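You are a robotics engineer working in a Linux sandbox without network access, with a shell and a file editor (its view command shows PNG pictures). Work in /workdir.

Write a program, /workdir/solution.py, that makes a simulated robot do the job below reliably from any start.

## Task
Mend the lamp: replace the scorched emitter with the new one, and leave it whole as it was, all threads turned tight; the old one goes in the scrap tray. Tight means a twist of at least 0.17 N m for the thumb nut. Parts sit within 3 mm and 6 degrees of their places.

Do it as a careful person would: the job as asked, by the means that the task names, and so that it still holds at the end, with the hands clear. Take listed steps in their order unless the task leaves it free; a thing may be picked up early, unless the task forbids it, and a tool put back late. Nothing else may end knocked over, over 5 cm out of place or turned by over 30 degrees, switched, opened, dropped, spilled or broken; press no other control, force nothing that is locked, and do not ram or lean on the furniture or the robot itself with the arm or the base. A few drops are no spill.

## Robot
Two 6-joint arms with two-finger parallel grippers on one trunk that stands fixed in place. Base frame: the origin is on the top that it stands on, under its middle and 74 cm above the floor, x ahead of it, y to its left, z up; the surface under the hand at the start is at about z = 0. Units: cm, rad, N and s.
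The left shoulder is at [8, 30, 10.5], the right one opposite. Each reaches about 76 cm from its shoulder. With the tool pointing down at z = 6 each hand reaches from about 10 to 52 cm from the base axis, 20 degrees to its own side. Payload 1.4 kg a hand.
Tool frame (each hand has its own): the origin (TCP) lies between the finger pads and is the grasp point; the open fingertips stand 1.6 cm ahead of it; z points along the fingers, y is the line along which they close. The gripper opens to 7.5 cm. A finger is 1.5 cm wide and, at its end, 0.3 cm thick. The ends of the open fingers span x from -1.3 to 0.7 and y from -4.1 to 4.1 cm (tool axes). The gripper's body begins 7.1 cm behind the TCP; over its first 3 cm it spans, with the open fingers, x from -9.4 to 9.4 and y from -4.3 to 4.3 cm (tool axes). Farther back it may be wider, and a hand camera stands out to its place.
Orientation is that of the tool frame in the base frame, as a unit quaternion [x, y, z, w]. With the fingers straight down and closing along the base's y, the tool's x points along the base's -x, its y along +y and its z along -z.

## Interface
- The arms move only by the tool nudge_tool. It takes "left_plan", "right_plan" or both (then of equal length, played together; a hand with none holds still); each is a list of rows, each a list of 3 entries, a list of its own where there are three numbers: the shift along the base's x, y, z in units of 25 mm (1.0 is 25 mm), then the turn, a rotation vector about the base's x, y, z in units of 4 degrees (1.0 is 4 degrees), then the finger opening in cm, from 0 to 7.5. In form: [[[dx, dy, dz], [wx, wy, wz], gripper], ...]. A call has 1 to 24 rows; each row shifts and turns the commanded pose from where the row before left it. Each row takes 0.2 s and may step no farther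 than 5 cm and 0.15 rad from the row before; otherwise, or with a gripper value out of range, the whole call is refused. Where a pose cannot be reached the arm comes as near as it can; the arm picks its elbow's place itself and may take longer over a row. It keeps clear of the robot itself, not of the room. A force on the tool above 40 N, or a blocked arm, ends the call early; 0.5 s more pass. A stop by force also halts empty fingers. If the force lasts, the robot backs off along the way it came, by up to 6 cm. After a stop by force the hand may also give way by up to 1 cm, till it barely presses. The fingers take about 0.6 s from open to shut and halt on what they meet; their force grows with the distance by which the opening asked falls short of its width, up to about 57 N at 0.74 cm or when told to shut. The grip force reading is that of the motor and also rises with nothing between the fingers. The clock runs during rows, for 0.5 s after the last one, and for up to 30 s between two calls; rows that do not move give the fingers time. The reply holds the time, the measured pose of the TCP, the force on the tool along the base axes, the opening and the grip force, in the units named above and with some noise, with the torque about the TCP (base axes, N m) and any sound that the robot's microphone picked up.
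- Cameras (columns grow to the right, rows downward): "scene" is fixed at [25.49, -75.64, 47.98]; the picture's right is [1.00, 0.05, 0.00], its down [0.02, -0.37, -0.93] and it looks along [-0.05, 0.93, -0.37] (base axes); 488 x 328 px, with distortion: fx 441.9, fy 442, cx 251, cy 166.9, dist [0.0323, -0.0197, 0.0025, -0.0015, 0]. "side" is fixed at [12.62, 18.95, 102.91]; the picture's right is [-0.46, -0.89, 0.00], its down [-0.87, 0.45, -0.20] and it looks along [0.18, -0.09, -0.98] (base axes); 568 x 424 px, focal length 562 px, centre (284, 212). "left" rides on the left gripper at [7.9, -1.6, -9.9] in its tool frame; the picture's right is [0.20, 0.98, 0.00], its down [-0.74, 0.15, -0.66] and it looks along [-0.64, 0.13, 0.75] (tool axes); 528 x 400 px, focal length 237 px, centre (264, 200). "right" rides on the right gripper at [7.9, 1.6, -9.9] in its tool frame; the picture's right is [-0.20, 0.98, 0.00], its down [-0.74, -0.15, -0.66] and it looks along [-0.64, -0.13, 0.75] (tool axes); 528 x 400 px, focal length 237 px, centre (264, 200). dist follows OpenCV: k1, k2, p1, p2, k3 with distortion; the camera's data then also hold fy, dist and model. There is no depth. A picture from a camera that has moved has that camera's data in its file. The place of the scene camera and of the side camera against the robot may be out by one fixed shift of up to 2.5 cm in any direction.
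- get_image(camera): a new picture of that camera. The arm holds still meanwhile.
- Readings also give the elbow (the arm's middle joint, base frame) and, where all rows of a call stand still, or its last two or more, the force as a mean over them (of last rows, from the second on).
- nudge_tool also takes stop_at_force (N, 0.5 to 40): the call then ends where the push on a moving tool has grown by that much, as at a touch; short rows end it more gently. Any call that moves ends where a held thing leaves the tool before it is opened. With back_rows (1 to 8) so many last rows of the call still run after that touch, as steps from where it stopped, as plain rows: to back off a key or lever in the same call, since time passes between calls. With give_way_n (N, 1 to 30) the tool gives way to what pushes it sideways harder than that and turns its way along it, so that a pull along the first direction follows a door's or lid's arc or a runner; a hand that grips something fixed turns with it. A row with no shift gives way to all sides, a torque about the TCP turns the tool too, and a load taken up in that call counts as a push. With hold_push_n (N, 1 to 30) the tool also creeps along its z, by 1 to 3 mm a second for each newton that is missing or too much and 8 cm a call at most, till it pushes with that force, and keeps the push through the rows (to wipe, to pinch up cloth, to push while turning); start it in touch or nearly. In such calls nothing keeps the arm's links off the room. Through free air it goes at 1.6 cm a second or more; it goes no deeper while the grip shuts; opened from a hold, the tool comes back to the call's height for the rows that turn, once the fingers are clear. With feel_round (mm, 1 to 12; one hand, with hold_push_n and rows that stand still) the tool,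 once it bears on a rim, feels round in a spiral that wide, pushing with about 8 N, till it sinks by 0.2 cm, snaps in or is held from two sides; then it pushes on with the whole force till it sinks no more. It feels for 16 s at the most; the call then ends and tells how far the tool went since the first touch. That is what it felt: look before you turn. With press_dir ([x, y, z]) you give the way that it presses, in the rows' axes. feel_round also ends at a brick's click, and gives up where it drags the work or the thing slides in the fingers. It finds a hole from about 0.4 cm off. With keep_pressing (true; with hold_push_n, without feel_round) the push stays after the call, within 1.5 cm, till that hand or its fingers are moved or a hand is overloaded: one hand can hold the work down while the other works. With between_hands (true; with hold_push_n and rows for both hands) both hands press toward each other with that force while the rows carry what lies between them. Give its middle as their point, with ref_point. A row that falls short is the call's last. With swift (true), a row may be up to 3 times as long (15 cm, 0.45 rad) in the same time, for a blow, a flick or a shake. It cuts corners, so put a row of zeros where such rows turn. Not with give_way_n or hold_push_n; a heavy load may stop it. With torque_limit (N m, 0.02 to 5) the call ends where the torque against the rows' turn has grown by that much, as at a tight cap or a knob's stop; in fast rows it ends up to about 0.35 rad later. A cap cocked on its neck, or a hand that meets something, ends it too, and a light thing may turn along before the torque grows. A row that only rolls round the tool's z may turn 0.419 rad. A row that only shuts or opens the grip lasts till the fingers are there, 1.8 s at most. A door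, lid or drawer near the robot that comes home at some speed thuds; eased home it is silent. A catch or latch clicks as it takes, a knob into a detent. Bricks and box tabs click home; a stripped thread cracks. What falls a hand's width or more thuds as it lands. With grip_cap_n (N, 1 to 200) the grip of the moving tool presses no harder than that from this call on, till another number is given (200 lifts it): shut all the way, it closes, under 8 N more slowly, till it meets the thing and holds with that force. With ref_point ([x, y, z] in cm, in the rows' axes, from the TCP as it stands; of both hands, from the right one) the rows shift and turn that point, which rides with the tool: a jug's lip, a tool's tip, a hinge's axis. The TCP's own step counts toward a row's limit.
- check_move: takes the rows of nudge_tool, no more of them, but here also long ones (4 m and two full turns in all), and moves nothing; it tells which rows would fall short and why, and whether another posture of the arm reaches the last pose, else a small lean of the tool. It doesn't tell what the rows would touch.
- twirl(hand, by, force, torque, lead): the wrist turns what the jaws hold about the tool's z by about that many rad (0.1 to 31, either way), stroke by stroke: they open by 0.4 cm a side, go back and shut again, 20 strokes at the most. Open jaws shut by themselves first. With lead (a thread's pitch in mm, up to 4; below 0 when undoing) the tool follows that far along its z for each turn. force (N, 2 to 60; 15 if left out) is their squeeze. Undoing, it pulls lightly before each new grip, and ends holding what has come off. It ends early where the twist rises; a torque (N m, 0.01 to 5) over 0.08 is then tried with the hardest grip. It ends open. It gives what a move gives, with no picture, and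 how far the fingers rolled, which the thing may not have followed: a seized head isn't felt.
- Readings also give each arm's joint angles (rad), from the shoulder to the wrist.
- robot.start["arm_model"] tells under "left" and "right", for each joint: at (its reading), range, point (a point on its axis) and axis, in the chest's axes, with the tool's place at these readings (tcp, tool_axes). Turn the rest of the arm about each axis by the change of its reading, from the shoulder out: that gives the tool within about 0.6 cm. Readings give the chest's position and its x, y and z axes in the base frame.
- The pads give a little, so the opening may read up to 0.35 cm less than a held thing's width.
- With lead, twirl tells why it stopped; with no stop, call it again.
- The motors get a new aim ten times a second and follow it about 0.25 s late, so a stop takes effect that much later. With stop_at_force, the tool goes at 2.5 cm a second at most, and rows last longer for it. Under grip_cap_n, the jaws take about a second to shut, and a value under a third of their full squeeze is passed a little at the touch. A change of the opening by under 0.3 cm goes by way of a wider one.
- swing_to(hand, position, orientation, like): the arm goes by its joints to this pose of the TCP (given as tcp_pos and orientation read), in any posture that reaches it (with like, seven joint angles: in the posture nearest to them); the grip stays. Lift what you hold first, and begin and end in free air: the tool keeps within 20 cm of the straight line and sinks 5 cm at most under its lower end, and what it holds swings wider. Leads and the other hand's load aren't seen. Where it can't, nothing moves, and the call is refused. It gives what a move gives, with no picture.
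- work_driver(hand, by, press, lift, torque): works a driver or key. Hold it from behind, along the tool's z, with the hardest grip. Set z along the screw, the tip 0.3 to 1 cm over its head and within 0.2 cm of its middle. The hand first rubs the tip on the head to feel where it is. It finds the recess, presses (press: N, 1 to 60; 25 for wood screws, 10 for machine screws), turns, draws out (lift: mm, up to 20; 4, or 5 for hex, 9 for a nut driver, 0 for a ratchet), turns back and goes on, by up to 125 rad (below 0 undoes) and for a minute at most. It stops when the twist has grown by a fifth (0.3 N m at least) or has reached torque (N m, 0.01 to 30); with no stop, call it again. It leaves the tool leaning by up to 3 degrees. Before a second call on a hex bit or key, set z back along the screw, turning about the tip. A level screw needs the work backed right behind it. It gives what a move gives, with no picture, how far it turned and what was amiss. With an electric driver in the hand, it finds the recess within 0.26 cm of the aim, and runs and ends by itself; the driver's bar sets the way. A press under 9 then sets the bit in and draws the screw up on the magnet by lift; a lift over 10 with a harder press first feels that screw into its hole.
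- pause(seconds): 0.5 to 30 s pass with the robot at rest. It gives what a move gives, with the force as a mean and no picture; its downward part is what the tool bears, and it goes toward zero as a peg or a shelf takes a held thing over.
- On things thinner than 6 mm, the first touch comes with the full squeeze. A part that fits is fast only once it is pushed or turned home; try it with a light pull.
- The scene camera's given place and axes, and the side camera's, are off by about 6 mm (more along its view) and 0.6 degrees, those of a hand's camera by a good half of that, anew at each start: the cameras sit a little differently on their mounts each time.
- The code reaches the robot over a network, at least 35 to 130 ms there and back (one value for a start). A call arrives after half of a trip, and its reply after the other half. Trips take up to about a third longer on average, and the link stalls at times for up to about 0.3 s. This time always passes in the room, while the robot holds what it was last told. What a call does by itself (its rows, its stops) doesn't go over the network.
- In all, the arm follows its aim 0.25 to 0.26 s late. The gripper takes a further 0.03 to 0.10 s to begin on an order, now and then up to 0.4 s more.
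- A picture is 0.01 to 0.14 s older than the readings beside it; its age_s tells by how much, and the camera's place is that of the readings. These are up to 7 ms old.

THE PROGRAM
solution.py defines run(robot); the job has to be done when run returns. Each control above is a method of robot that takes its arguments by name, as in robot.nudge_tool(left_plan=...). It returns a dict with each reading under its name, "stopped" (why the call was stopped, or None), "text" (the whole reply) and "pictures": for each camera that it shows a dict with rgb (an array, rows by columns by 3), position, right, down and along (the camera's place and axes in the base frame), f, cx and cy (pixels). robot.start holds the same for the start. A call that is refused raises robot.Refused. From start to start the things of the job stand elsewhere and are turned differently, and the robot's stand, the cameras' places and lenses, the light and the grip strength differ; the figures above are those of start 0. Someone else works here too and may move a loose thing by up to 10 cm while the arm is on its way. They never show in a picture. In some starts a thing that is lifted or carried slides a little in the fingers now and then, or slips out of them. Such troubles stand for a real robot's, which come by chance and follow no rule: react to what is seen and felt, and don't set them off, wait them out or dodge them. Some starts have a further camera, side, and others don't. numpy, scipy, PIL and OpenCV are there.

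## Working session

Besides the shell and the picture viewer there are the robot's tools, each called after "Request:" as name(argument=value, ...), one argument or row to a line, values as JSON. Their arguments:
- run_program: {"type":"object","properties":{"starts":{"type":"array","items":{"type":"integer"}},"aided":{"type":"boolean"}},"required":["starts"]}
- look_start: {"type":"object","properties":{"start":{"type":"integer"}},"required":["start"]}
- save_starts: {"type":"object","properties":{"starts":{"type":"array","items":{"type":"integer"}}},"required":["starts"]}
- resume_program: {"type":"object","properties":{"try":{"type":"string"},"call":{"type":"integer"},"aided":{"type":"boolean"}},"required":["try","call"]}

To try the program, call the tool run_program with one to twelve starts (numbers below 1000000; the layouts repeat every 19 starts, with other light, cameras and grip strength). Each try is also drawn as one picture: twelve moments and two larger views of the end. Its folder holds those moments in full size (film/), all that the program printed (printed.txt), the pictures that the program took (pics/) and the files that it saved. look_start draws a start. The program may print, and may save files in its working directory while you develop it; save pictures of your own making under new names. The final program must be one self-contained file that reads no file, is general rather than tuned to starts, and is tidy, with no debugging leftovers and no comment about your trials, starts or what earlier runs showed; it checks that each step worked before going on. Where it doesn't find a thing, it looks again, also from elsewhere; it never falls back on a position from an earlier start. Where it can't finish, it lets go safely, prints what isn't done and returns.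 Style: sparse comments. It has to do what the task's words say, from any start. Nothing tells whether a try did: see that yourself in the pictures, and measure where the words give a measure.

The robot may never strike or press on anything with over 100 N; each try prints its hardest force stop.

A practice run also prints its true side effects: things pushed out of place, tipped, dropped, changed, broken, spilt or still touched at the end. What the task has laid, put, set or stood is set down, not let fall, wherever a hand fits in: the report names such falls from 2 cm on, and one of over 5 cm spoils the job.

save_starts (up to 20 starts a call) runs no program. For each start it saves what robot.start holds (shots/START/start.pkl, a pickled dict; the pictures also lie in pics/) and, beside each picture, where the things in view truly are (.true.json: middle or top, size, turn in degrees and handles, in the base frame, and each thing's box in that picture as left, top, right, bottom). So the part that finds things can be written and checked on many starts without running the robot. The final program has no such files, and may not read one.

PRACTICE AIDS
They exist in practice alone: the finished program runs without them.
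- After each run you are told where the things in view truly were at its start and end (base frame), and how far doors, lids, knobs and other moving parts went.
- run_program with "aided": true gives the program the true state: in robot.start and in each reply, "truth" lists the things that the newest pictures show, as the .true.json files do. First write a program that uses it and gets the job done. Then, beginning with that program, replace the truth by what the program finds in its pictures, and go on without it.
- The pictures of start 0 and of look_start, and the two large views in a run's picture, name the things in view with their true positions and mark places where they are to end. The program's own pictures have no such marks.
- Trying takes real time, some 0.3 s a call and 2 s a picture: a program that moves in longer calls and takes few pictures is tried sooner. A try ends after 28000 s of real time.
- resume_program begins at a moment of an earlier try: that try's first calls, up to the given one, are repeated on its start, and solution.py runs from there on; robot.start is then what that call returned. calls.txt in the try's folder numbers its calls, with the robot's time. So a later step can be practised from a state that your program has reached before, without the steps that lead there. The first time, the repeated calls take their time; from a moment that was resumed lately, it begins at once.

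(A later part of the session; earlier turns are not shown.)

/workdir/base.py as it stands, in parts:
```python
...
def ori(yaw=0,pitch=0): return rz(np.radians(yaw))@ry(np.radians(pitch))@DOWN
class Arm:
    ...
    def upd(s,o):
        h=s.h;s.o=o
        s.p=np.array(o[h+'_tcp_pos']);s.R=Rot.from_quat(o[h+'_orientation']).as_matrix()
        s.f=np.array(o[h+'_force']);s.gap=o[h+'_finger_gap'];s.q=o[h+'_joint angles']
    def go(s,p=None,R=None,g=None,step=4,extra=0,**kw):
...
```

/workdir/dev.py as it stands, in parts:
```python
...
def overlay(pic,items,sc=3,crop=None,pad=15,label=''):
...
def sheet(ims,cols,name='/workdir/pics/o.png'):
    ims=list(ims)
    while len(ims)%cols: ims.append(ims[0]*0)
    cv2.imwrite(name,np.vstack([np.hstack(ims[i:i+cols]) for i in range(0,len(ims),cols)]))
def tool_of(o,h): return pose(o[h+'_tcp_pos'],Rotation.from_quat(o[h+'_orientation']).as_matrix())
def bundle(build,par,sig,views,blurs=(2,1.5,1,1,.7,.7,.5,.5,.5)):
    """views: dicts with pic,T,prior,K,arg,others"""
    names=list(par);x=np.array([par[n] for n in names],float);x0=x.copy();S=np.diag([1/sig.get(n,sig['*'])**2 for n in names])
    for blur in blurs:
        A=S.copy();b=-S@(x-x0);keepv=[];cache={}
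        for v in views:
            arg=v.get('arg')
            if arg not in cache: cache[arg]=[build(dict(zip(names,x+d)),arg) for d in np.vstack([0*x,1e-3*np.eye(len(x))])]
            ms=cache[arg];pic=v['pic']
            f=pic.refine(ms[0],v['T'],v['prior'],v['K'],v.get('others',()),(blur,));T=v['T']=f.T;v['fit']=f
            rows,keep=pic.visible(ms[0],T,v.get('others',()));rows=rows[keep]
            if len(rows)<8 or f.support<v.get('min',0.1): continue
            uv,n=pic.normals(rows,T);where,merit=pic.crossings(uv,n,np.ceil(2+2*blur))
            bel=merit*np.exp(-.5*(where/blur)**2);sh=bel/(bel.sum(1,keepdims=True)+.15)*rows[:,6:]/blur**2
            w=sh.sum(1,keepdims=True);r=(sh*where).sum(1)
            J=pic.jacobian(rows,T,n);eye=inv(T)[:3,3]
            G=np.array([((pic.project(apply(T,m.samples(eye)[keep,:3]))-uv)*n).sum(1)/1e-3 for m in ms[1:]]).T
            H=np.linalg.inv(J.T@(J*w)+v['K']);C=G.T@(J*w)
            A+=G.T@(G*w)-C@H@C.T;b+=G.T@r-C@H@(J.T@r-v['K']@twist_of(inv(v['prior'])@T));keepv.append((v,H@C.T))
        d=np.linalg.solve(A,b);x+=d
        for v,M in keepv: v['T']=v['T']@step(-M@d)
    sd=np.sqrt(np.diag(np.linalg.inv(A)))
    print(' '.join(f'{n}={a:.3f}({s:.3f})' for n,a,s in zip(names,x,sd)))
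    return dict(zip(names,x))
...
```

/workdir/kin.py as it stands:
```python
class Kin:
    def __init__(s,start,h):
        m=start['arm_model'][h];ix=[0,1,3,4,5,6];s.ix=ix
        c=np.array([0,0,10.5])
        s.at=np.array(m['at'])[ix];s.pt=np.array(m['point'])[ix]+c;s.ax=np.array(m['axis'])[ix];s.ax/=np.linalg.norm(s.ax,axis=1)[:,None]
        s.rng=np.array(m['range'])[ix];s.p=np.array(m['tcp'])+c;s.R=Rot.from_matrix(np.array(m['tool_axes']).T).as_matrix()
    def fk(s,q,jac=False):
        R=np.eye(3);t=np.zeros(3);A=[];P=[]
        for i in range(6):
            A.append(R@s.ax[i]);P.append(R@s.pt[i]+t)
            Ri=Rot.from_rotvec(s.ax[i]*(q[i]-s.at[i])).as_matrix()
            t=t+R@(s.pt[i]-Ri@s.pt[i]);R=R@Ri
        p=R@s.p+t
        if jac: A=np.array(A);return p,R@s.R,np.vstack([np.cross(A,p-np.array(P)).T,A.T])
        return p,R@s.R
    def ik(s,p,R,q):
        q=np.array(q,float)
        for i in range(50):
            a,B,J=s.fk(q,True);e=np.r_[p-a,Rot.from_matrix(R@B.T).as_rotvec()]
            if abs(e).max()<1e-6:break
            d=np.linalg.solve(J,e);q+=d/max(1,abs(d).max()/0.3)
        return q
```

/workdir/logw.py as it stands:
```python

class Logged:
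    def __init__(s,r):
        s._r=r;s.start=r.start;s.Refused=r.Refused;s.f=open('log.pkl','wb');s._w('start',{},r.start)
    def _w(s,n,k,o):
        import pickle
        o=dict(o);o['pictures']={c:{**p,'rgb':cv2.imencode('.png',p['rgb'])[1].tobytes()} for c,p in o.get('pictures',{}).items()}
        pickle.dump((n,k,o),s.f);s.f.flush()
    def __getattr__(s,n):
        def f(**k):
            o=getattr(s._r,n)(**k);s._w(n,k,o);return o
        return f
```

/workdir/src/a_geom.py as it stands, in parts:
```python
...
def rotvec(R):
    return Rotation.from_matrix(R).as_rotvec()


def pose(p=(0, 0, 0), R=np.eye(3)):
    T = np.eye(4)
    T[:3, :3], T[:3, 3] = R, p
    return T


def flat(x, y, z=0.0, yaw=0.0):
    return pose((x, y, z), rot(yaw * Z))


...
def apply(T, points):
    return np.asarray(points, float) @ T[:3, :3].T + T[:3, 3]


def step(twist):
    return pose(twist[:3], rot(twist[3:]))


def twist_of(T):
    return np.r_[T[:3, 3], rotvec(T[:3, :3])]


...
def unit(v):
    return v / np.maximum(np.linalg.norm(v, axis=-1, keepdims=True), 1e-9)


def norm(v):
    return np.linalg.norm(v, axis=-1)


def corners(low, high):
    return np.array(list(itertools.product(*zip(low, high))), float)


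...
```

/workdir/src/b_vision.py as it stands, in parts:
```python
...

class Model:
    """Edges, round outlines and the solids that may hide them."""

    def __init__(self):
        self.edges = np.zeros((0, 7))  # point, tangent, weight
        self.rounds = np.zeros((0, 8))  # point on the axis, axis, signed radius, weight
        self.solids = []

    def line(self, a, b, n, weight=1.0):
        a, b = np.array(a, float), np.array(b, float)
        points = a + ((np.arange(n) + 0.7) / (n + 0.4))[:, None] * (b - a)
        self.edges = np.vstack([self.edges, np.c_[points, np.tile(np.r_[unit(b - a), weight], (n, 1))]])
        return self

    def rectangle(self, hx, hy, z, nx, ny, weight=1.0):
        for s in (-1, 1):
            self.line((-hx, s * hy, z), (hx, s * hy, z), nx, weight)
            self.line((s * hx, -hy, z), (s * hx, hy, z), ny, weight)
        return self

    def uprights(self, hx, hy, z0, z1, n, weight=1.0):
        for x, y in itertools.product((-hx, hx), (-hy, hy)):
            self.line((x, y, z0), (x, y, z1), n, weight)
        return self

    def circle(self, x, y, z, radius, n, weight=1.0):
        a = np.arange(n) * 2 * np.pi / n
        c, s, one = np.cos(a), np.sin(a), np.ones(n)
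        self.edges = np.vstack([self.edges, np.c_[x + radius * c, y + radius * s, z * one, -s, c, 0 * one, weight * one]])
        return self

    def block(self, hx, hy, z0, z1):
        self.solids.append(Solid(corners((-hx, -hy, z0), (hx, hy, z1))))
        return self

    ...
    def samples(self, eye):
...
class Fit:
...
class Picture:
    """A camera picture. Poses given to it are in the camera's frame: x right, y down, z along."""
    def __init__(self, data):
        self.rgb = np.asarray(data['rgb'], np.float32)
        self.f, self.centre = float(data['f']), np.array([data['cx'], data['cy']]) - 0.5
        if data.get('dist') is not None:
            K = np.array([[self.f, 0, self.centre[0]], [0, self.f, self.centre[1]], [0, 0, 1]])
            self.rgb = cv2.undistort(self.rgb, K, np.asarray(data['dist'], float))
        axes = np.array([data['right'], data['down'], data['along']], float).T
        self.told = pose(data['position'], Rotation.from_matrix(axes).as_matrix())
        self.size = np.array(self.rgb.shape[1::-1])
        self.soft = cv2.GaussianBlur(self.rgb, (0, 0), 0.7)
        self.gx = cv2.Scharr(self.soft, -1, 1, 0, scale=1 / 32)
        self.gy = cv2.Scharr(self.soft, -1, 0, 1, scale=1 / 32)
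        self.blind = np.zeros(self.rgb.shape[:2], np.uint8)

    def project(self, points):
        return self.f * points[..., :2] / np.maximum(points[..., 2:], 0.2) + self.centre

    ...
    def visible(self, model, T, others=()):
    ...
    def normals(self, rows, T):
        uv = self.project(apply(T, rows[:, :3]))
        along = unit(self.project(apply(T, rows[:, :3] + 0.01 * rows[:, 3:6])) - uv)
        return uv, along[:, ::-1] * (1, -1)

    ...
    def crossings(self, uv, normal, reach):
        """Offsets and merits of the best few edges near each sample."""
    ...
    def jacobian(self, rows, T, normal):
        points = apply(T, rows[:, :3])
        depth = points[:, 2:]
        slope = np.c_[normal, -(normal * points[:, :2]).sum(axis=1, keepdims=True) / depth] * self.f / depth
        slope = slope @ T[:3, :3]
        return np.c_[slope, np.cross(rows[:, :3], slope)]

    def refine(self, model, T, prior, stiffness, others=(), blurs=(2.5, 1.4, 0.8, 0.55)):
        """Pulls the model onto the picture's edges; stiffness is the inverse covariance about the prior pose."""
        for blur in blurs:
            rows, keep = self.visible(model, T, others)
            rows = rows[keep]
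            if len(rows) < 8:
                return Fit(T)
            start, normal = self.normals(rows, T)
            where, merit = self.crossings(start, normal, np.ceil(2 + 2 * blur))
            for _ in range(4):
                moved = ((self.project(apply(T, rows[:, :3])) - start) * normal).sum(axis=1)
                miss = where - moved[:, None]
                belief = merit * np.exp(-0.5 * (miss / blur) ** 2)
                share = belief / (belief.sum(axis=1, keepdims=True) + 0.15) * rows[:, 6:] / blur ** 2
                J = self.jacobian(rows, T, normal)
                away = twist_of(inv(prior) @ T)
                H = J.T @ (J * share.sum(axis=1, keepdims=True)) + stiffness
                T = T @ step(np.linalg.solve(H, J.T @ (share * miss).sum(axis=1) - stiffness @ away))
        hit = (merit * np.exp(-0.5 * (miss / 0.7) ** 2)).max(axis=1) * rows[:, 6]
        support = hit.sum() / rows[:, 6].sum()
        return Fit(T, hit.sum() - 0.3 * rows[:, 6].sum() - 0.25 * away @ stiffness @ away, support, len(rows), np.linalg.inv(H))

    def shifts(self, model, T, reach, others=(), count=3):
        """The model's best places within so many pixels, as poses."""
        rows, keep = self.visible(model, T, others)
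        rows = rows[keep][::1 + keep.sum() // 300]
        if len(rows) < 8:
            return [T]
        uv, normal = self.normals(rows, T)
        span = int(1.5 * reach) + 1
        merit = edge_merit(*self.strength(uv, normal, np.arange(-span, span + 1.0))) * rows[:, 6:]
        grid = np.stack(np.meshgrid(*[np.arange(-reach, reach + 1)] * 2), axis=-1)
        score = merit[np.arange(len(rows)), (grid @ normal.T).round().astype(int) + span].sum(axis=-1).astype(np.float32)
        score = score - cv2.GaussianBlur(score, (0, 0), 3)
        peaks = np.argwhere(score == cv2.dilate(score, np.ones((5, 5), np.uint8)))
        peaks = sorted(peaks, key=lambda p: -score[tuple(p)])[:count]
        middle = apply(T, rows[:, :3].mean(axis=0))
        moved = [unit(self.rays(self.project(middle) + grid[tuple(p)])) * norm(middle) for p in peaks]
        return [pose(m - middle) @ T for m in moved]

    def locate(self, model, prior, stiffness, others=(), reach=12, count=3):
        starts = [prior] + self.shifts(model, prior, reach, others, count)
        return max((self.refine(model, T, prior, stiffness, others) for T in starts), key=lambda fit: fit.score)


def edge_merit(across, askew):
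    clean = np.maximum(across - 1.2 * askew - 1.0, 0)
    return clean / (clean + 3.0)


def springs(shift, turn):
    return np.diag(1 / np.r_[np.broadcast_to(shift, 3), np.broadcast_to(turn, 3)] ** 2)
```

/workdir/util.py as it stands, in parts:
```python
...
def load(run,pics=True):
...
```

```bash
cd /workdir; ls runs
```

```text
002_start0
003_start2
004_start2
006_start106
007_start101
007_start3
007_start6
007_start7
```

```bash
cd /workdir; python3 - <<'E'
s=open('src/b_vision.py').read()
a=s.index('    def refine(self, model');b=s.index('    def shifts(')
s=s[:a]+'''    def scores(self, rows, poses):
        """A rough match of these edge samples for each of many poses, good to about two pixels."""
        if self.rough is None:
            self.rough = [2 * cv2.GaussianBlur(g, (0, 0), 1.3) for g in (self.gx, self.gy)]
        result = []
        for part in np.array_split(np.asarray(poses), 1 + len(poses) * len(rows) // 100000):
            turned = part[:, :3, :3].transpose(0, 2, 1)
            points = rows[:, :3] @ turned + part[:, None, :3, 3]
            uv = self.project(points)
            along = unit(self.project(points + 0.01 * rows[:, 3:6] @ turned) - uv).astype(np.float32)
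            gx, gy = (cv2.remap(g, uv.astype(np.float32), None, cv2.INTER_LINEAR) for g in self.rough)
            tx, ty = along[..., :1], along[..., 1:]
            result.append(edge_merit(norm(gx * ty - gy * tx), norm(gx * tx + gy * ty)) @ rows[:, 6])
        return np.concatenate(result) / rows[:, 6].sum()

    def refine(self, model, T, prior, stiffness, others=(), blurs=BLURS):
        return refine([(self, model, others)], T, prior, stiffness, blurs)

'''+s[b:]
s=s.replace("        self.blind = np.zeros(self.rgb.shape[:2], np.uint8)\n","        self.blind = np.zeros(self.rgb.shape[:2], np.uint8)\n        self.rough = None\n")
s=s.replace("class Model:","BLURS = (2.5, 1.4, 0.8, 0.55)\n\n\nclass Model:")
s=s.replace("def edge_merit(",'''def refine(sights, T, prior, stiffness, blurs=BLURS):
    """Pulls models onto the edges of their pictures; stiffness is the inverse covariance about the prior pose."""
    for blur in blurs:
        found = []
        for picture, model, others in sights:
            rows, keep = picture.visible(model, T, others)
            if keep.sum() >= 8:
                start, normal = picture.normals(rows[keep], T)
                found.append((picture, rows[keep], start, normal, *picture.crossings(start, normal, np.ceil(2 + 2 * blur))))
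        if not found:
            return Fit(T)
        for _ in range(4):
            away = twist_of(inv(prior) @ T)
            H, pull, hits, total = stiffness.copy(), -stiffness @ away, 0.0, 0.0
            for picture, rows, start, normal, where, merit in found:
                miss = where - ((picture.project(apply(T, rows[:, :3])) - start) * normal).sum(axis=1, keepdims=True)
                belief = merit * np.exp(-0.5 * (miss / blur) ** 2)
                share = belief / (belief.sum(axis=1, keepdims=True) + 0.15) * rows[:, 6:] / blur ** 2
                J = picture.jacobian(rows, T, normal)
                H += J.T @ (J * share.sum(axis=1, keepdims=True))
                pull += J.T @ (share * miss).sum(axis=1)
                hits += (merit * np.exp(-0.5 * (miss / 0.7) ** 2)).max(axis=1) @ rows[:, 6]
                total += rows[:, 6].sum()
            T = T @ step(np.linalg.solve(H, pull))
    return Fit(T, hits - 0.3 * total - 0.25 * away @ stiffness @ away, hits / total, total, np.linalg.inv(H))


def edge_merit(''',1) if False else s[:s.index("def edge_merit(")]+'''def refine(sights, T, prior, stiffness, blurs=BLURS):
    """Pulls models onto the edges of their pictures; stiffness is the inverse covariance about the prior pose."""
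    for blur in blurs:
        found = []
        for picture, model, others in sights:
            rows, keep = picture.visible(model, T, others)
            if keep.sum() >= 8:
                start, normal = picture.normals(rows[keep], T)
                found.append((picture, rows[keep], start, normal, *picture.crossings(start, normal, np.ceil(2 + 2 * blur))))
        if not found:
            return Fit(T)
        for _ in range(4):
            away = twist_of(inv(prior) @ T)
            H, pull, hits, total = stiffness.copy(), -stiffness @ away, 0.0, 0.0
            for picture, rows, start, normal, where, merit in found:
                miss = where - ((picture.project(apply(T, rows[:, :3])) - start) * normal).sum(axis=1, keepdims=True)
                belief = merit * np.exp(-0.5 * (miss / blur) ** 2)
                share = belief / (belief.sum(axis=1, keepdims=True) + 0.15) * rows[:, 6:] / blur ** 2
                J = picture.jacobian(rows, T, normal)
                H += J.T @ (J * share.sum(axis=1, keepdims=True))
                pull += J.T @ (share * miss).sum(axis=1)
                hits += (merit * np.exp(-0.5 * (miss / 0.7) ** 2)).max(axis=1) @ rows[:, 6]
                total += rows[:, 6].sum()
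            T = T @ step(np.linalg.solve(H, pull))
    return Fit(T, hits - 0.3 * total - 0.25 * away @ stiffness @ away, hits / total, total, np.linalg.inv(H))


'''+s[s.index("def edge_merit("):]
open('src/b_vision.py','w').write(s)
s=open('dev.py').read()
a=s.index("            arg=v.get('arg')");b=s.index("            H=np.linalg.inv(J.T")
s=s[:a]+'''            for pic,arg,oth in v['s']:
                if arg not in cache: cache[arg]=[build(dict(zip(names,x+d)),arg) for d in np.vstack([0*x,1e-3*np.eye(len(x))])]
            f=refine([(p,cache[a][0],o) for p,a,o in v['s']],v['T'],v['prior'],v['K'],(blur,));T=v['T']=f.T;v['fit']=f
            if f.support<v.get('min',0.1): continue
            acc=[]
            for pic,arg,oth in v['s']:
                ms=cache[arg];rows,keep=pic.visible(ms[0],T,oth);rows=rows[keep]
                if len(rows)<8: continue
                uv,n=pic.normals(rows,T);where,merit=pic.crossings(uv,n,np.ceil(2+2*blur))
                bel=merit*np.exp(-.5*(where/blur)**2);sh=bel/(bel.sum(1,keepdims=True)+.15)*rows[:,6:]/blur**2
                eye=inv(T)[:3,3]
                acc.append((sh.sum(1,keepdims=True),(sh*where).sum(1),pic.jacobian(rows,T,n),np.array([((pic.project(apply(T,m.samples(eye)[keep,:3]))-uv)*n).sum(1)/1e-3 for m in ms[1:]]).T))
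            w,r,J,G=[np.concatenate(z) for z in zip(*acc)]
'''+s[b:]
open('dev.py','w').write(s)
E
cat > z4.py <<'E'
from dev import *
ZO=[1.5,0.3,-0.8,-1.3,-3,-4.6,-5.8];XB=[-0.6,-2,-4,-6,-8.5]
par={}
for s in 'LR':
    for i,(x,y) in enumerate([(.7,.28),(.7,.5),(.7,.75),(.7,.95),(.7,1.8),(.7,2.6),(.7,2.7)]): par[f'{s}ox{i}']=x;par[f'{s}oy{i}']=y
    for i,(y,z) in enumerate([(0,1.6),(.05,.7),(.15,-1),(.25,-2.5),(.3,-3.5)]): par[f'{s}by{i}']=y;par[f'{s}bz{i}']=z
    par[s+'tx']=.6;par[s+'tz']=1.6;par[s+'ix']=.8;par[s+'iy']=.5;par[s+'iy0']=0
par.update(cx=.7,cz=-6.35)
def build(p,g):
    m=Model()
    for s,k in (('L',-1),('R',1)):
        f=lambda x,y,z:(x,k*(y+g/2),z)
        O=[f(p[f'{s}ox{i}'],p[f'{s}oy{i}'],z) for i,z in enumerate(ZO)]
        B=[f(x,p[f'{s}by{i}'],p[f'{s}bz{i}']) for i,x in enumerate(XB)]
        for a,b,n in zip(O,O[1:],(10,10,4,14,14,8)): m.line(a,b,n)
        if g>4:
            for a,b in zip(B,B[1:]): m.line(a,b,10)
        m.line(f(p[s+'tx'],0.08,p[s+'tz']),f(p[s+'tx'],.22,p[s+'tz']),3,3)
        if g>1: m.line(f(p[s+'tx'],p[s+'iy0'],1),f(p[s+'ix'],p[s+'iy'],-5.8),20,.3)
    m.line((p['cx'],g/2-3.3,p['cz']),(p['cx'],g/2-2.4,p['cz']),10)
    return m
V=[]
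g=np.arange(-.9,.91,.15);grid=np.array([pose(d) for d in itertools.product(g,g,g)])
for d in sorted(glob.glob('runs/007*'))+['runs/006_start106']:
    L=load(d)
    for h in ('left','right'):
        S=[(Picture(o['pictures'][h]),L[i-1][2][h+'_finger_gap'],()) for i,(n,k,o) in enumerate(L) if n=='get_image' and k['camera']==h][:4]
        if not S: continue
        T=inv(Picture(L[0][2]['pictures'][h]).told)@tool_of(L[0][2],h)
        sc=sum(p.scores(build(par,a).edges,T@grid) for p,a,_ in S[:2])
        A=np.eye(6);c=inv(T)[:3,3];A[:3,3:]=np.cross(c,np.eye(3)).T*-1
        V.append(dict(s=S,T=T@grid[sc.argmax()],prior=T,K=A.T@springs(.3,.02)@A,h=h))
par=bundle(build,par,{'*':.3},V,(3,3,2,2,1.5,1,1,.7,.7,.5,.5,.5,.5))
for v in V:
    E=inv(v['T'])@v['prior'];print(v['h'],inv(v['T'])[:3,3]-inv(v['prior'])[:3,3],rotvec(E[:3,:3])/DEG,round(v['fit'].support,2))
pickle.dump((par,[v['T'] for v in V]),open('fing.pkl','wb'))
sheet([overlay(V[i]['s'][j][0],[(build(par,V[i]['s'][j][1]),V[i]['T'])],2,[30,140,470,350]) for i,j in((2,0),(2,2),(5,0),(5,2))],2)
E
python3 z4.py
```

```text
Lox0=0.645(0.044) Loy0=0.327(0.050) Lox1=0.629(0.040) Loy1=0.544(0.050) Lox2=0.646(0.038) Loy2=0.738(0.050) Lox3=0.659(0.037) Loy3=0.933(0.050) Lox4=0.675(0.035) Loy4=1.629(0.050) Lox5=0.587(0.036) Loy5=2.351(0.050) Lox6=0.117(0.041) Loy6=2.699(0.051) Lby0=-0.015(0.050) Lbz0=1.928(0.071) Lby1=0.007(0.050) Lbz1=0.383(0.052) Lby2=0.163(0.050) Lbz2=-1.757(0.061) Lby3=0.299(0.050) Lbz3=-4.044(0.040) Lby4=0.604(0.051) Lbz4=-3.519(0.056) Ltx=0.621(0.046) Ltz=2.010(0.037) Lix=1.037(0.041) Liy=0.297(0.050) Liy0=-0.047(0.050) Rox0=0.638(0.044) Roy0=0.397(0.050) Rox1=0.629(0.040) Roy1=0.596(0.050) Rox2=0.623(0.038) Roy2=0.785(0.050) Rox3=0.610(0.037) Roy3=0.994(0.050) Rox4=0.615(0.035) Roy4=1.673(0.050) Rox5=0.519(0.036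) Roy5=2.381(0.050) Rox6=0.258(0.039) Roy6=2.572(0.050) Rby0=0.044(0.050) Rbz0=1.804(0.070) Rby1=0.053(0.050) Rbz1=0.289(0.051) Rby2=0.184(0.050) Rbz2=-1.817(0.058) Rby3=0.289(0.050) Rbz3=-4.045(0.064) Rby4=0.554(0.053) Rbz4=-4.126(0.116) Rtx=0.653(0.046) Rtz=1.921(0.037) Rix=0.798(0.040) Riy=0.351(0.050) Riy0=-0.003(0.050) cx=0.663(0.106) cz=-6.418(0.046)
left [-0.841  0.281  0.914] [-0.088  1.365  0.483] 0.73
right [0.038 0.121 0.109] [-0.723  0.592 -0.12 ] 0.76
left [-0.028  0.018  0.23 ] [-0.451  1.045  0.339] 0.76
right [-0.557  0.079  0.637] [-0.353  0.644 -0.138] 0.74
left [-0.242 -0.727  0.498] [0.056 1.255 0.143] 0.75
right [-0.217  0.179  0.589] [-0.285  0.713 -0.375] 0.78
left [ 0.512  0.126 -0.201] [-0.772  0.869  0.379] 0.79
right [ 0.146 -0.469  0.07 ] [-0.583  0.89   0.013] 0.74
left [-0.261  0.064  0.32 ] [-0.042  0.367 -0.248] 0.67
```

View /workdir/pics/o.png

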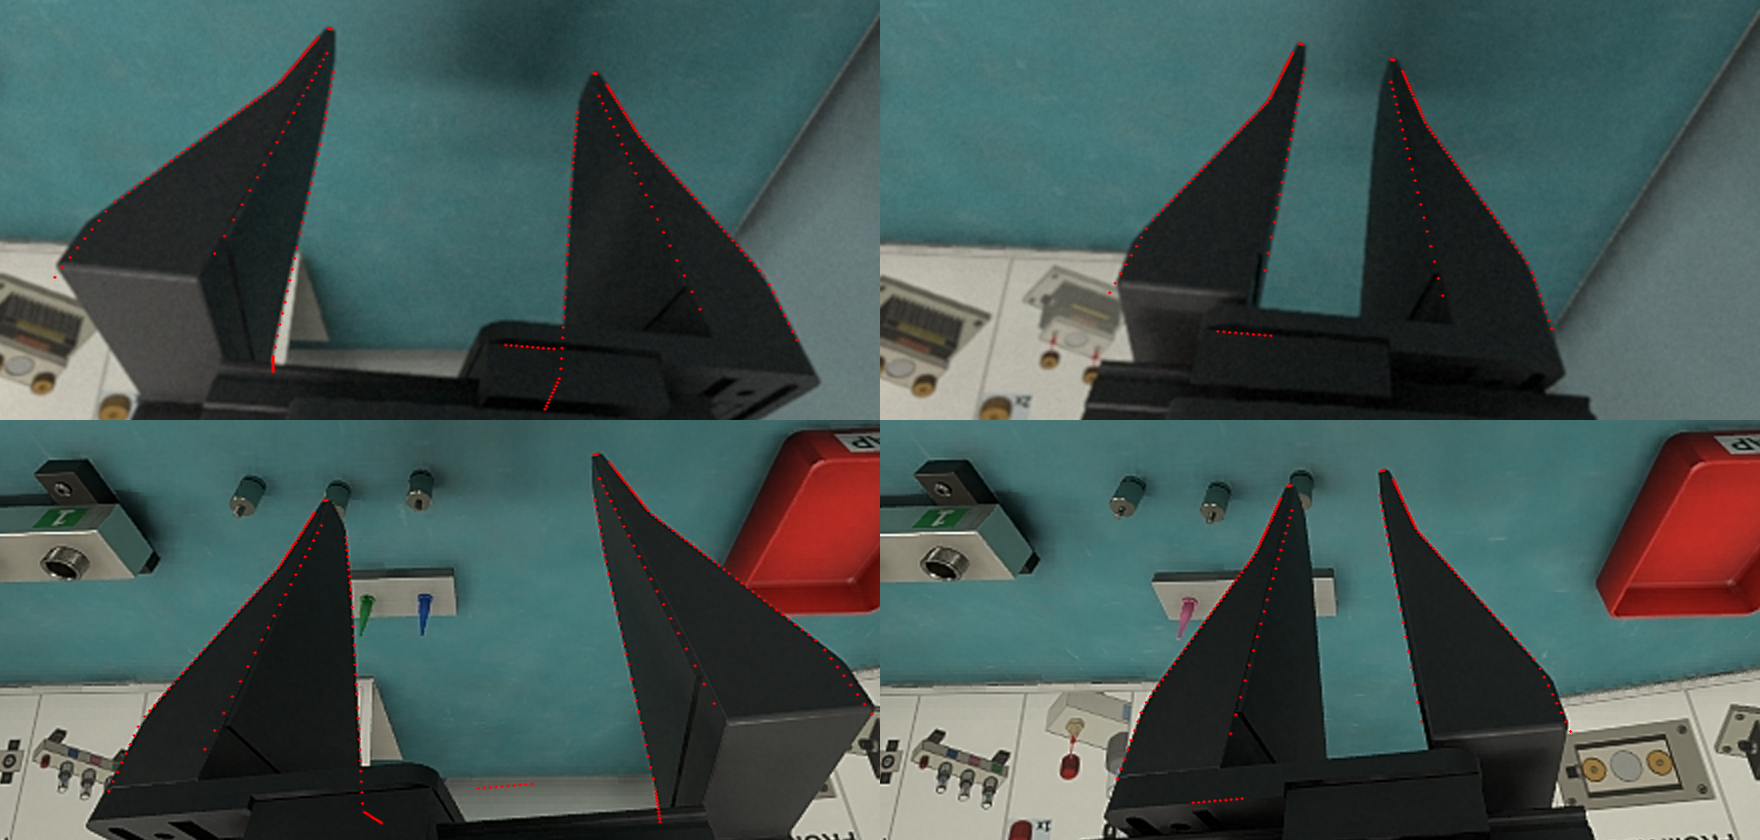

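```bash
cd /workdir; cat > z4.py <<'E'
from dev import *
ZO=[1.45,-1.2,-1.7,-3.3,-4.8];XB=[-0.9,-2,-3.6,-5.2]
par={}
for i,(x,y) in enumerate([(.65,.3),(.65,.76),(.65,.96),(.65,1.62),(.6,2.3)]): par[f'ox{i}']=x;par[f'oy{i}']=y
for i,(y,z) in enumerate([(0,1.2),(.03,0),(.14,-1.75),(.25,-3.5)]): par[f'by{i}']=y;par[f'bz{i}']=z
par.update(tx=.6,tz=1.6,cx=.7,cz=-6.3,nx=.75,nz=-6.05,ix=.7,iy=.35,iy0=0)
def build(p,a):
    g,hs=a;m=Model()
    for k in (-1,1):
        f=lambda x,y,z:(x,k*(y+g/2),z)
        O=[f(p[f'ox{i}'],p[f'oy{i}'],z) for i,z in enumerate(ZO)]
        B=[f(x,p[f'by{i}'],p[f'bz{i}']) for i,x in enumerate(XB)]
        for a,b,n in zip(O,O[1:],(20,4,14,14)): m.line(a,b,n)
        if g/2+k*hs*1.65>1:
            for a,b in zip(B,B[1:]): m.line(a,b,10)
        m.line(f(p['tx'],0.08,p['tz']),f(p['tx'],.2,p['tz']),3,3)
        if g>1: m.line(f(p['tx'],p['iy0'],1),f(p['ix'],p['iy'],-5.6),20,.3)
    m.line((p['cx'],hs*(g/2-3.1),p['cz']),(p['cx'],hs*(g/2-1.8),p['cz']),12)
    m.line((p['nx'],-hs*(g/2+.8),p['nz']),(p['nx'],-hs*(g/2+2.3),p['nz']),12)
    return m
V=[]
g=np.arange(-1.05,1.06,.15);grid=np.array([pose(d) for d in itertools.product(g,g,g)])
def add(st,h,S):
    T=inv(Picture(st['pictures'][h]).told)@tool_of(st,h)
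    sc=sum(p.scores(build(par,a).edges[::2],T@grid) for p,a,_ in S[:2])
    A=np.eye(6);c=inv(T)[:3,3];A[:3,3:]=np.cross(c,np.eye(3)).T*-1
    V.append(dict(s=S,T=T@grid[sc.argmax()],prior=T,K=A.T@springs(.35,.006)@A,h=h,min=.4))
for d in sorted(glob.glob('runs/007*'))+['runs/006_start106']:
    L=load(d)
    for h,hs in (('left',1),('right',-1)):
        S=[(Picture(o['pictures'][h]),(L[i-1][2][h+'_finger_gap'],hs),()) for i,(n,k,o) in enumerate(L) if n=='get_image' and k['camera']==h][:4]
        if S: add(L[0][2],h,S)
par=bundle(build,par,{'*':.3,'tz':.001},V,(4,4,3,3,2,2,1.5,1,1,.7))
for s in list(range(19))+list(range(100,114)):
    st=pickle.load(open(f'shots/{s}/start.pkl','rb'))
    for h,hs in (('left',1),('right',-1)): add(st,h,[(Picture(st['pictures'][h]),(7.5,hs),())]);V[-1]['s'][0][0].rough=None
par=bundle(build,par,{'*':3},V,(2,1.5,1,1,.7,.7,.5,.5,.5,.5))
R=np.array([np.r_[inv(v['T'])[:3,3]-inv(v['prior'])[:3,3],rotvec((inv(v['T'])@v['prior'])[:3,:3])/DEG,v['fit'].support] for v in V])
print(R[:9]);print(R.mean(0),R.std(0),np.sort(R[:,6])[:10]);print(np.sqrt(np.diag(V[0]['fit'].cov)))
sheet([overlay(V[i]['s'][j][0],[(build(par,V[i]['s'][j][1]),V[i]['T'])],1.5,[30,140,470,350]) for i,j in((2,0),(5,2))],2)
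E
python3 z4.py
```

```text
ox0=0.533(0.060) oy0=0.293(0.007) ox1=0.559(0.060) oy1=0.759(0.006) ox2=0.578(0.059) oy2=0.951(0.012) ox3=0.583(0.059) oy3=1.620(0.011) ox4=0.585(0.059) oy4=2.247(0.012) by0=0.005(0.010) bz0=1.165(0.092) by1=0.027(0.008) bz1=-0.025(0.078) by2=0.137(0.008) bz2=-1.810(0.084) by3=0.242(0.010) bz3=-3.587(0.093) tx=0.492(0.062) tz=1.600(0.001) cx=0.635(0.132) cz=-6.374(0.066) nx=0.720(0.141) nz=-6.225(0.074) ix=0.840(0.060) iy=0.308(0.007) iy0=-0.036(0.006)
ox0=0.495(0.027) oy0=0.281(0.004) ox1=0.505(0.027) oy1=0.752(0.003) ox2=0.529(0.027) oy2=0.929(0.007) ox3=0.529(0.027) oy3=1.603(0.006) ox4=0.537(0.027) oy4=2.225(0.007) by0=0.017(0.004) bz0=1.202(0.039) by1=0.026(0.003) bz1=-0.023(0.034) by2=0.135(0.003) bz2=-1.823(0.036) by3=0.239(0.004) bz3=-3.610(0.038) tx=0.425(0.028) tz=1.569(0.018) cx=0.476(0.058) cz=-6.382(0.028) nx=0.513(0.059) nz=-6.190(0.030) ix=0.734(0.028) iy=0.277(0.005) iy0=-0.022(0.005)
[[-0.827  0.287  0.597  0.153  0.32   0.396  0.791]
 [ 0.044  0.175 -0.277 -0.277 -0.164 -0.104  0.874]
 [-0.003  0.026 -0.113 -0.169  0.081  0.247  0.842]
 [-0.552  0.116  0.221  0.008 -0.089 -0.152  0.838]
 [-0.211 -0.712  0.176  0.293  0.199  0.126  0.79 ]
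 [-0.218  0.233  0.19   0.167 -0.012 -0.334  0.864]
 [ 0.54   0.115 -0.536 -0.587 -0.072  0.24   0.875]
 [ 0.156 -0.422 -0.314 -0.155  0.112  0.015  0.845]
 [-0.243  0.047 -0.034  0.098 -0.551 -0.384  0.714]]
[-0.136 -0.021 -0.006 -0.09  -0.025 -0.023  0.84 ] [0.3   0.245 0.297 0.246 0.221 0.202 0.029] [0.714 0.788 0.79  0.791 0.792 0.798 0.802 0.807 0.81  0.812]
[0.002 0.002 0.003 0.001 0.001 0.001]
```

View /workdir/pics/o.png

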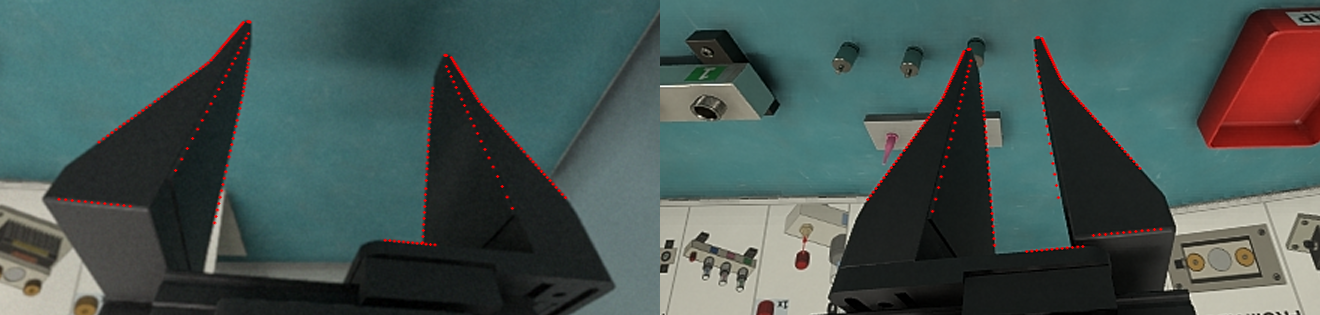

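```bash
cd /workdir; cat > src/c_models.py <<'E'


# ---------------------------------------------------------------- shapes of the gripper

FINGER_FRONT = ((0.63, 0.281, 1.45), (0.64, 0.752, -1.2), (0.665, 0.929, -1.7), (0.665, 1.603, -3.3), (0.673, 2.225, -4.8))
FINGER_BACK = ((-0.764, 0.017, 1.202), (-1.864, 0.026, -0.023), (-3.464, 0.135, -1.823), (-5.064, 0.239, -3.61))
# Cuts through a finger: z, x from, x to, y from, y to.
FINGER_CUTS = ((1.6, -0.45, 0.62, 0.0, 0.27), (-1.3, -3.0, 0.68, 0.08, 0.78), (-4.0, -5.5, 0.75, 0.2, 1.9),
               (-5.2, -10.0, 0.8, 0.25, 2.4), (-7.1, -10.0, 0.85, 0.3, 2.7))
TIP = 1.6


def finger_edges(gap, side):
    model = Model()
    for s in (-1, 1):
        def at(x, y, z):
            return x, s * (y + gap / 2), z
        for a, b, n in zip(FINGER_FRONT, FINGER_FRONT[1:], (20, 4, 14, 14)):
            model.line(at(*a), at(*b), n)
        if gap / 2 + 1.65 * s * side > 1:
            for a, b in zip(FINGER_BACK, FINGER_BACK[1:]):
                model.line(at(*a), at(*b), 10)
        model.line(at(0.56, 0.08, 1.57), at(0.56, 0.2, 1.57), 3, 3.0)
        model.line(at(0.56, -0.022, 1.0), at(0.87, 0.277, -5.6), 20, 0.3)
    model.line((0.612, side * (gap / 2 - 3.1), -6.382), (0.612, side * (gap / 2 - 1.8), -6.382), 12)
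    return model.line((0.649, -side * (gap / 2 + 0.8), -6.19), (0.649, -side * (gap / 2 + 2.3), -6.19), 12)


def finger_hulls(gap):
    cuts = [corners((x0, y0 + gap / 2, z), (x1, y1 + gap / 2, z))[::2] for z, x0, x1, y0, y1 in FINGER_CUTS]
    return [np.vstack(pair) * (1, s, 1) for s in (-1, 1) for pair in zip(cuts, cuts[1:])]


def mask_gripper(picture, tool, gap):
    for hull in finger_hulls(gap) + [corners((-10, -4.4, -11), (0.9, 4.4, -6.3))]:
        outline = cv2.convexHull(picture.project(apply(tool, hull)).round().astype(np.int32))
        cv2.fillConvexPoly(picture.blind, outline, 1)
    picture.blind = cv2.dilate(picture.blind, cv2.getStructuringElement(cv2.MORPH_ELLIPSE, (5, 5)))


def find_mount(shots, told, side):
    """The tool's pose in the hand camera's frame, from the fingers' outlines at known openings."""
    sights = [(picture, finger_edges(gap, side), ()) for picture, gap in shots]
    tries = told @ np.array([pose(d) for d in itertools.product(np.arange(-1.2, 1.21, 0.15), repeat=3)])
    scores = sum(picture.scores(model.edges[::2], tries) for picture, model, _ in sights)
    about_lens = np.eye(6)
    about_lens[:3, 3:] = -np.cross(inv(told)[:3, 3], np.eye(3)).T
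    stiffness = about_lens.T @ springs(0.1, 0.002) @ about_lens
    return max((refine(sights, tries[i], told, stiffness) for i in np.argsort(-scores)[:3]), key=lambda fit: fit.support)
E
cat > z5.py <<'E'
from dev import *
par=dict(px=4,py=7.5,pz=.8,cx=3.05,cy=6.6,cz=1.05,cr=.42,ch=.17,sx=2.8,sy=4.8,sz=5,ly=3.15,l0=4.2,l1=4.8,lx=2.81,fx=2.2,fy=4.6,f0=6.2,f1=7.2,wr=1.5,ny=3.4,nr=1.2,n0=7.7,n1=8.7,nh=.3)
def build(p,a):
    globals().update(p);m=Model()
    m.rectangle(px,py,pz,24,36).block(px,py,0,pz)
    for x,y in itertools.product((-cx,cx),(-cy,cy)): m.circle(x,y,cz,cr,10).circle(x,y,cz,ch,6)
    m.rectangle(sx,sy,sz,16,24).uprights(sx,sy,pz,sz,8).block(sx,sy,pz,sz)
    for s in (-1,1):
        m.line((-sx,s*sy,pz),(sx,s*sy,pz),16).line((-lx,s*ly,l0),(-lx,s*ly,l1),3)
        m.circle(0,s*ny,n1,nr,36).circle(0,s*ny,n0,nr,36).circle(0,s*ny,n1,nh,12).rod((0,s*ny,n0),(0,s*ny,n1),nr,4)
    m.line((-lx,-ly,l0),(-lx,ly,l0),14).line((-lx,-ly,l1),(-lx,ly,l1),14)
    m.rectangle(fx,fy,f1,16,30).rectangle(fx,fy,f0,16,30).uprights(fx,fy,f0,f1,3).block(fx,fy,f0,f1).circle(0,0,f1,wr,36)
    return m
V=[];W=flat(33.8,19.5)
for run,ids in ((6,[0]+list(range(4,15))),(2,[3,4,5])):
    L=load(run);st=L[0][2];p0=Picture(st['pictures']['left'])
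    mount=find_mount([(p0,7.5)],inv(p0.told)@tool_of(st,'left'),1).T
    I=[(Picture(o['pictures']['left']),tool_of(L[i-1][2],'left'),L[i-1][2]['left_joint angles']) for i,(n,k,o) in enumerate(L) if n=='get_image']
    for i in ids:
        p,tool,q=I[i];mask_gripper(p,mount,7.5);T=mount@inv(tool)@W
        f=p.locate(build(par,0),T,springs(1,.1),reach=25)
        f=p.refine(build(par,0),f.T,T,springs(1,.1),(),(4,3,2))
        V.append(dict(s=[(p,0,())],T=f.T,prior=T,K=springs(1,.1),tool=tool,mount=mount,q=q))
par=bundle(build,par,{'*':.2,'f1':.0001,'ny':.0001},V)
for v in V:
    true=W@inv(v['T'])@v['mount'];print(true[:3,3]-v['tool'][:3,3],rotvec(true[:3,:3]@v['tool'][:3,:3].T)/DEG,round(v['fit'].support,2),v['q'])
sheet([overlay(V[i]['s'][0][0],[(build(par,0),V[i]['T'])],2.5,[200,190]) for i in (2,3,5,10,11,13)],3)
E
python3 z5.py
```

```text
Traceback (most recent call last):
  File "/workdir/z5.py", line 16, in <module>
    L=load(run);st=L[0][2];p0=Picture(st['pictures']['left'])
  File "/workdir/util.py", line 6, in load
    f=open(glob.glob(d+'/**/log.pkl',recursive=True)[0],'rb');L=[]
           ~~~~~~~~~~~~~~~~~~~~~~~~~~~~~~~~~~~~~~~~~^^^
IndexError: list index out of range
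```

View /workdir/pics/o.png

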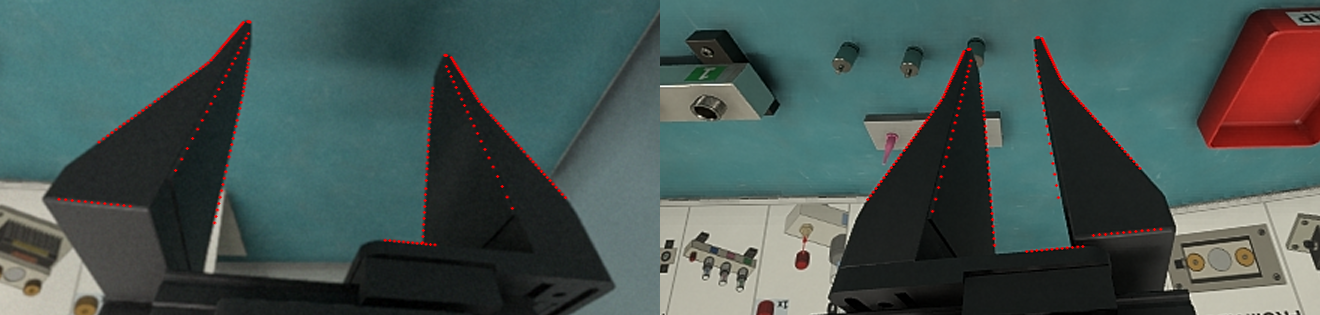

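```bash
cd /workdir; sed -i 's/,(2,\[3,4,5\]))/,)/; s/(2,3,5,10,11,13)/(2,3,5,10,11,7)/' z5.py; rm pics/o.png; time python3 z5.py
```

```text
px=3.966(0.004) py=7.462(0.007) pz=0.735(0.015) cx=3.009(0.004) cy=6.617(0.006) cz=1.035(0.015) cr=0.437(0.003) ch=0.142(0.003) sx=2.800(0.003) sy=4.785(0.004) sz=4.985(0.008) ly=3.113(0.009) l0=4.059(0.019) l1=4.966(0.016) lx=2.827(0.004) fx=2.186(0.002) fy=4.593(0.003) f0=6.229(0.008) f1=7.200(0.000) wr=1.540(0.002) ny=3.400(0.000) nr=1.209(0.001) n0=7.687(0.007) n1=8.718(0.005) nh=0.307(0.003)
[-0.008 -0.194  0.059] [ 0.567  1.19  -0.446] 0.76 [-0.346, 0.026, 0.0, 1.826, 1.302, 1.567, 0.016]
[0.14  0.199 0.008] [ 1.333  0.549 -0.348] 0.8 [0.302, 0.274, 0.0, 1.45, 1.408, 1.564, 0.29]
[ 0.132  0.293 -0.023] [ 1.445  0.847 -0.311] 0.8 [0.307, 0.272, 0.0, 1.555, 1.326, 1.564, 0.302]
[ 0.124  0.339 -0.016] [ 1.445  0.575 -0.324] 0.78 [0.372, 0.061, 0.0, 1.778, 1.306, 1.564, 0.367]
[0.197 0.205 0.061] [ 1.514  0.407 -0.132] 0.83 [0.408, 0.237, 0.0, 1.541, 1.356, 1.564, -0.354]
[0.174 0.241 0.065] [ 1.645  0.175 -0.154] 0.84 [0.483, 0.192, 0.0, 1.567, 1.382, 1.564, -1.065]
[0.077 0.103 0.069] [ 1.645  0.764 -0.723] 0.77 [0.396, 0.133, 0.0, 1.731, 1.302, 1.566, -1.164]
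[0.053 0.046 0.096] [ 1.383  0.777 -0.539] 0.82 [0.262, 0.084, 0.0, 1.758, 1.302, 1.567, -1.299]
[ 0.164  0.239 -0.009] [ 1.717  0.15  -0.218] 0.75 [0.499, 0.068, 0.0, 1.759, 1.326, 1.564, -1.749]
[0.138 0.071 0.046] [ 1.47   0.523 -0.602] 0.81 [0.368, 0.25, 0.0, 1.484, 1.398, 1.566, -0.003]
[-0.043  0.108 -0.049] [ 1.391  0.794 -0.611] 0.74 [0.241, 0.195, 0.0, 1.6, 1.365, 1.566, 1.005]
[ 0.025  0.335 -0.144] [ 1.405  0.581 -0.261] 0.79 [0.319, 0.127, 0.0, 1.716, 1.314, 1.564, 1.705]
real	0m6.315s
user	0m6.314s
sys	0m0.204s
```

View /workdir/pics/o.png

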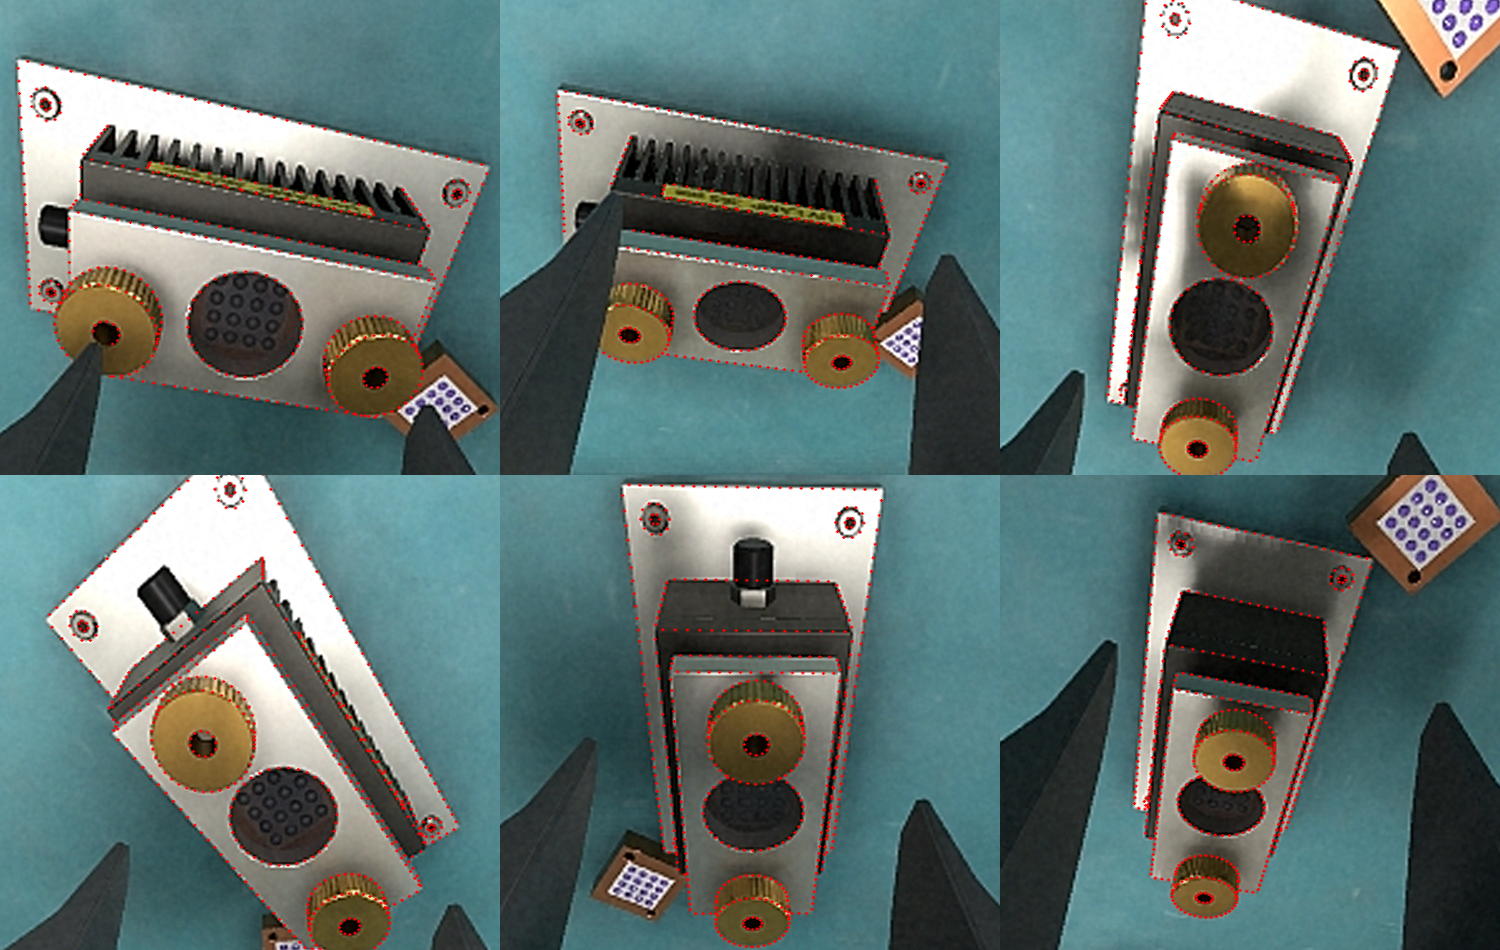

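```bash
cd /workdir; python3 - <<'E'
from util import *
L=load(6,False);K=Kin(L[0][2],'left');E=[]
for n,k,o in L:
    if 'left_tcp_pos' in o:
        p,R=K.fk(np.array(o['left_joint angles'])[K.ix]);E.append(np.r_[p-o['left_tcp_pos'],(Rot.from_matrix(R)*Rot.from_quat(o['left_orientation']).inv()).as_rotvec()])
print(np.mean(E,0),np.std(E,0),np.abs(E).max(0))
E
cat > body.py <<'E'
def run(robot):
    robot=Logged(robot);out=open('out.txt','w')
    a=Arm(robot,'left');K=Kin(robot.start,'left');a.rep=lambda t:None
    Q=lambda:np.array(a.q)[K.ix]
    def P(*x):print(*x,file=out,flush=True)
    def path(qs):
        rows=[]
        for q in qs:
            p,R=K.fk(q);rows.append([list((p-a.cp)/2.5),list(np.degrees(Rot.from_matrix(R@a.cR.T).as_rotvec())/4),a.g]);a.cp,a.cR=p,R
        a.upd(robot.nudge_tool(left_plan=rows))
    m=lambda v:np.round(v*1000).astype(int)
    a.go([32,22,9],ori(0,0))
    for i in range(3):
        q=Q();t=a.o['time_s'];p,R=K.fk(q+i*np.array([.05,.05,-.05,-.05,.05,.05]))
        a.upd(robot.swing_to(hand='left',position=list(p),orientation=list(Rot.from_matrix(R).as_quat())));a.cp,a.cR=p,R
        P('swing',m(Q()-q),round(a.o['time_s']-t,1),[l for l in a.o['text'].split('\n') if not l.startswith(('left','right','chest'))])
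        q0=K.ik(p,R,Q())
        for s in (1,-1):
            path([q0+s*.02,q0+s*.04,q0+s*.06,q0+s*.06]);P('  ',m(Q()-q0-s*.06))
    P(robot.check_move(left_plan=[[[0,0,0],[0,0,0],7.5],[[20,0,0],[0,0,0],7.5]])['text'])
    a.go([32,22,9],ori(0,0))
    for w in (np.array([0,0,0,1,1,1]),np.array([.6,1.3,1.1,0,0,0])):
      for hold in (1,2):
        for amp in ((.02,.025,.03,.04) if hold==1 else (.017,.02,.024,.03)):
            r=[]
            for s in (1,1,1,-1,-1,-1):
                q=Q();path([q]+[q+s*amp*w]*hold+[q]);r.append(m(Q()-q)[w>0])
            P(w,hold,amp,*np.array(r).T)
E
cat base.py kin.py logw.py body.py > solution.py
```

```text
[-0.006  0.002 -0.005 -0.     0.    -0.   ] [0.027 0.015 0.026 0.001 0.002 0.001] [0.064 0.04  0.062 0.002 0.003 0.003]
```

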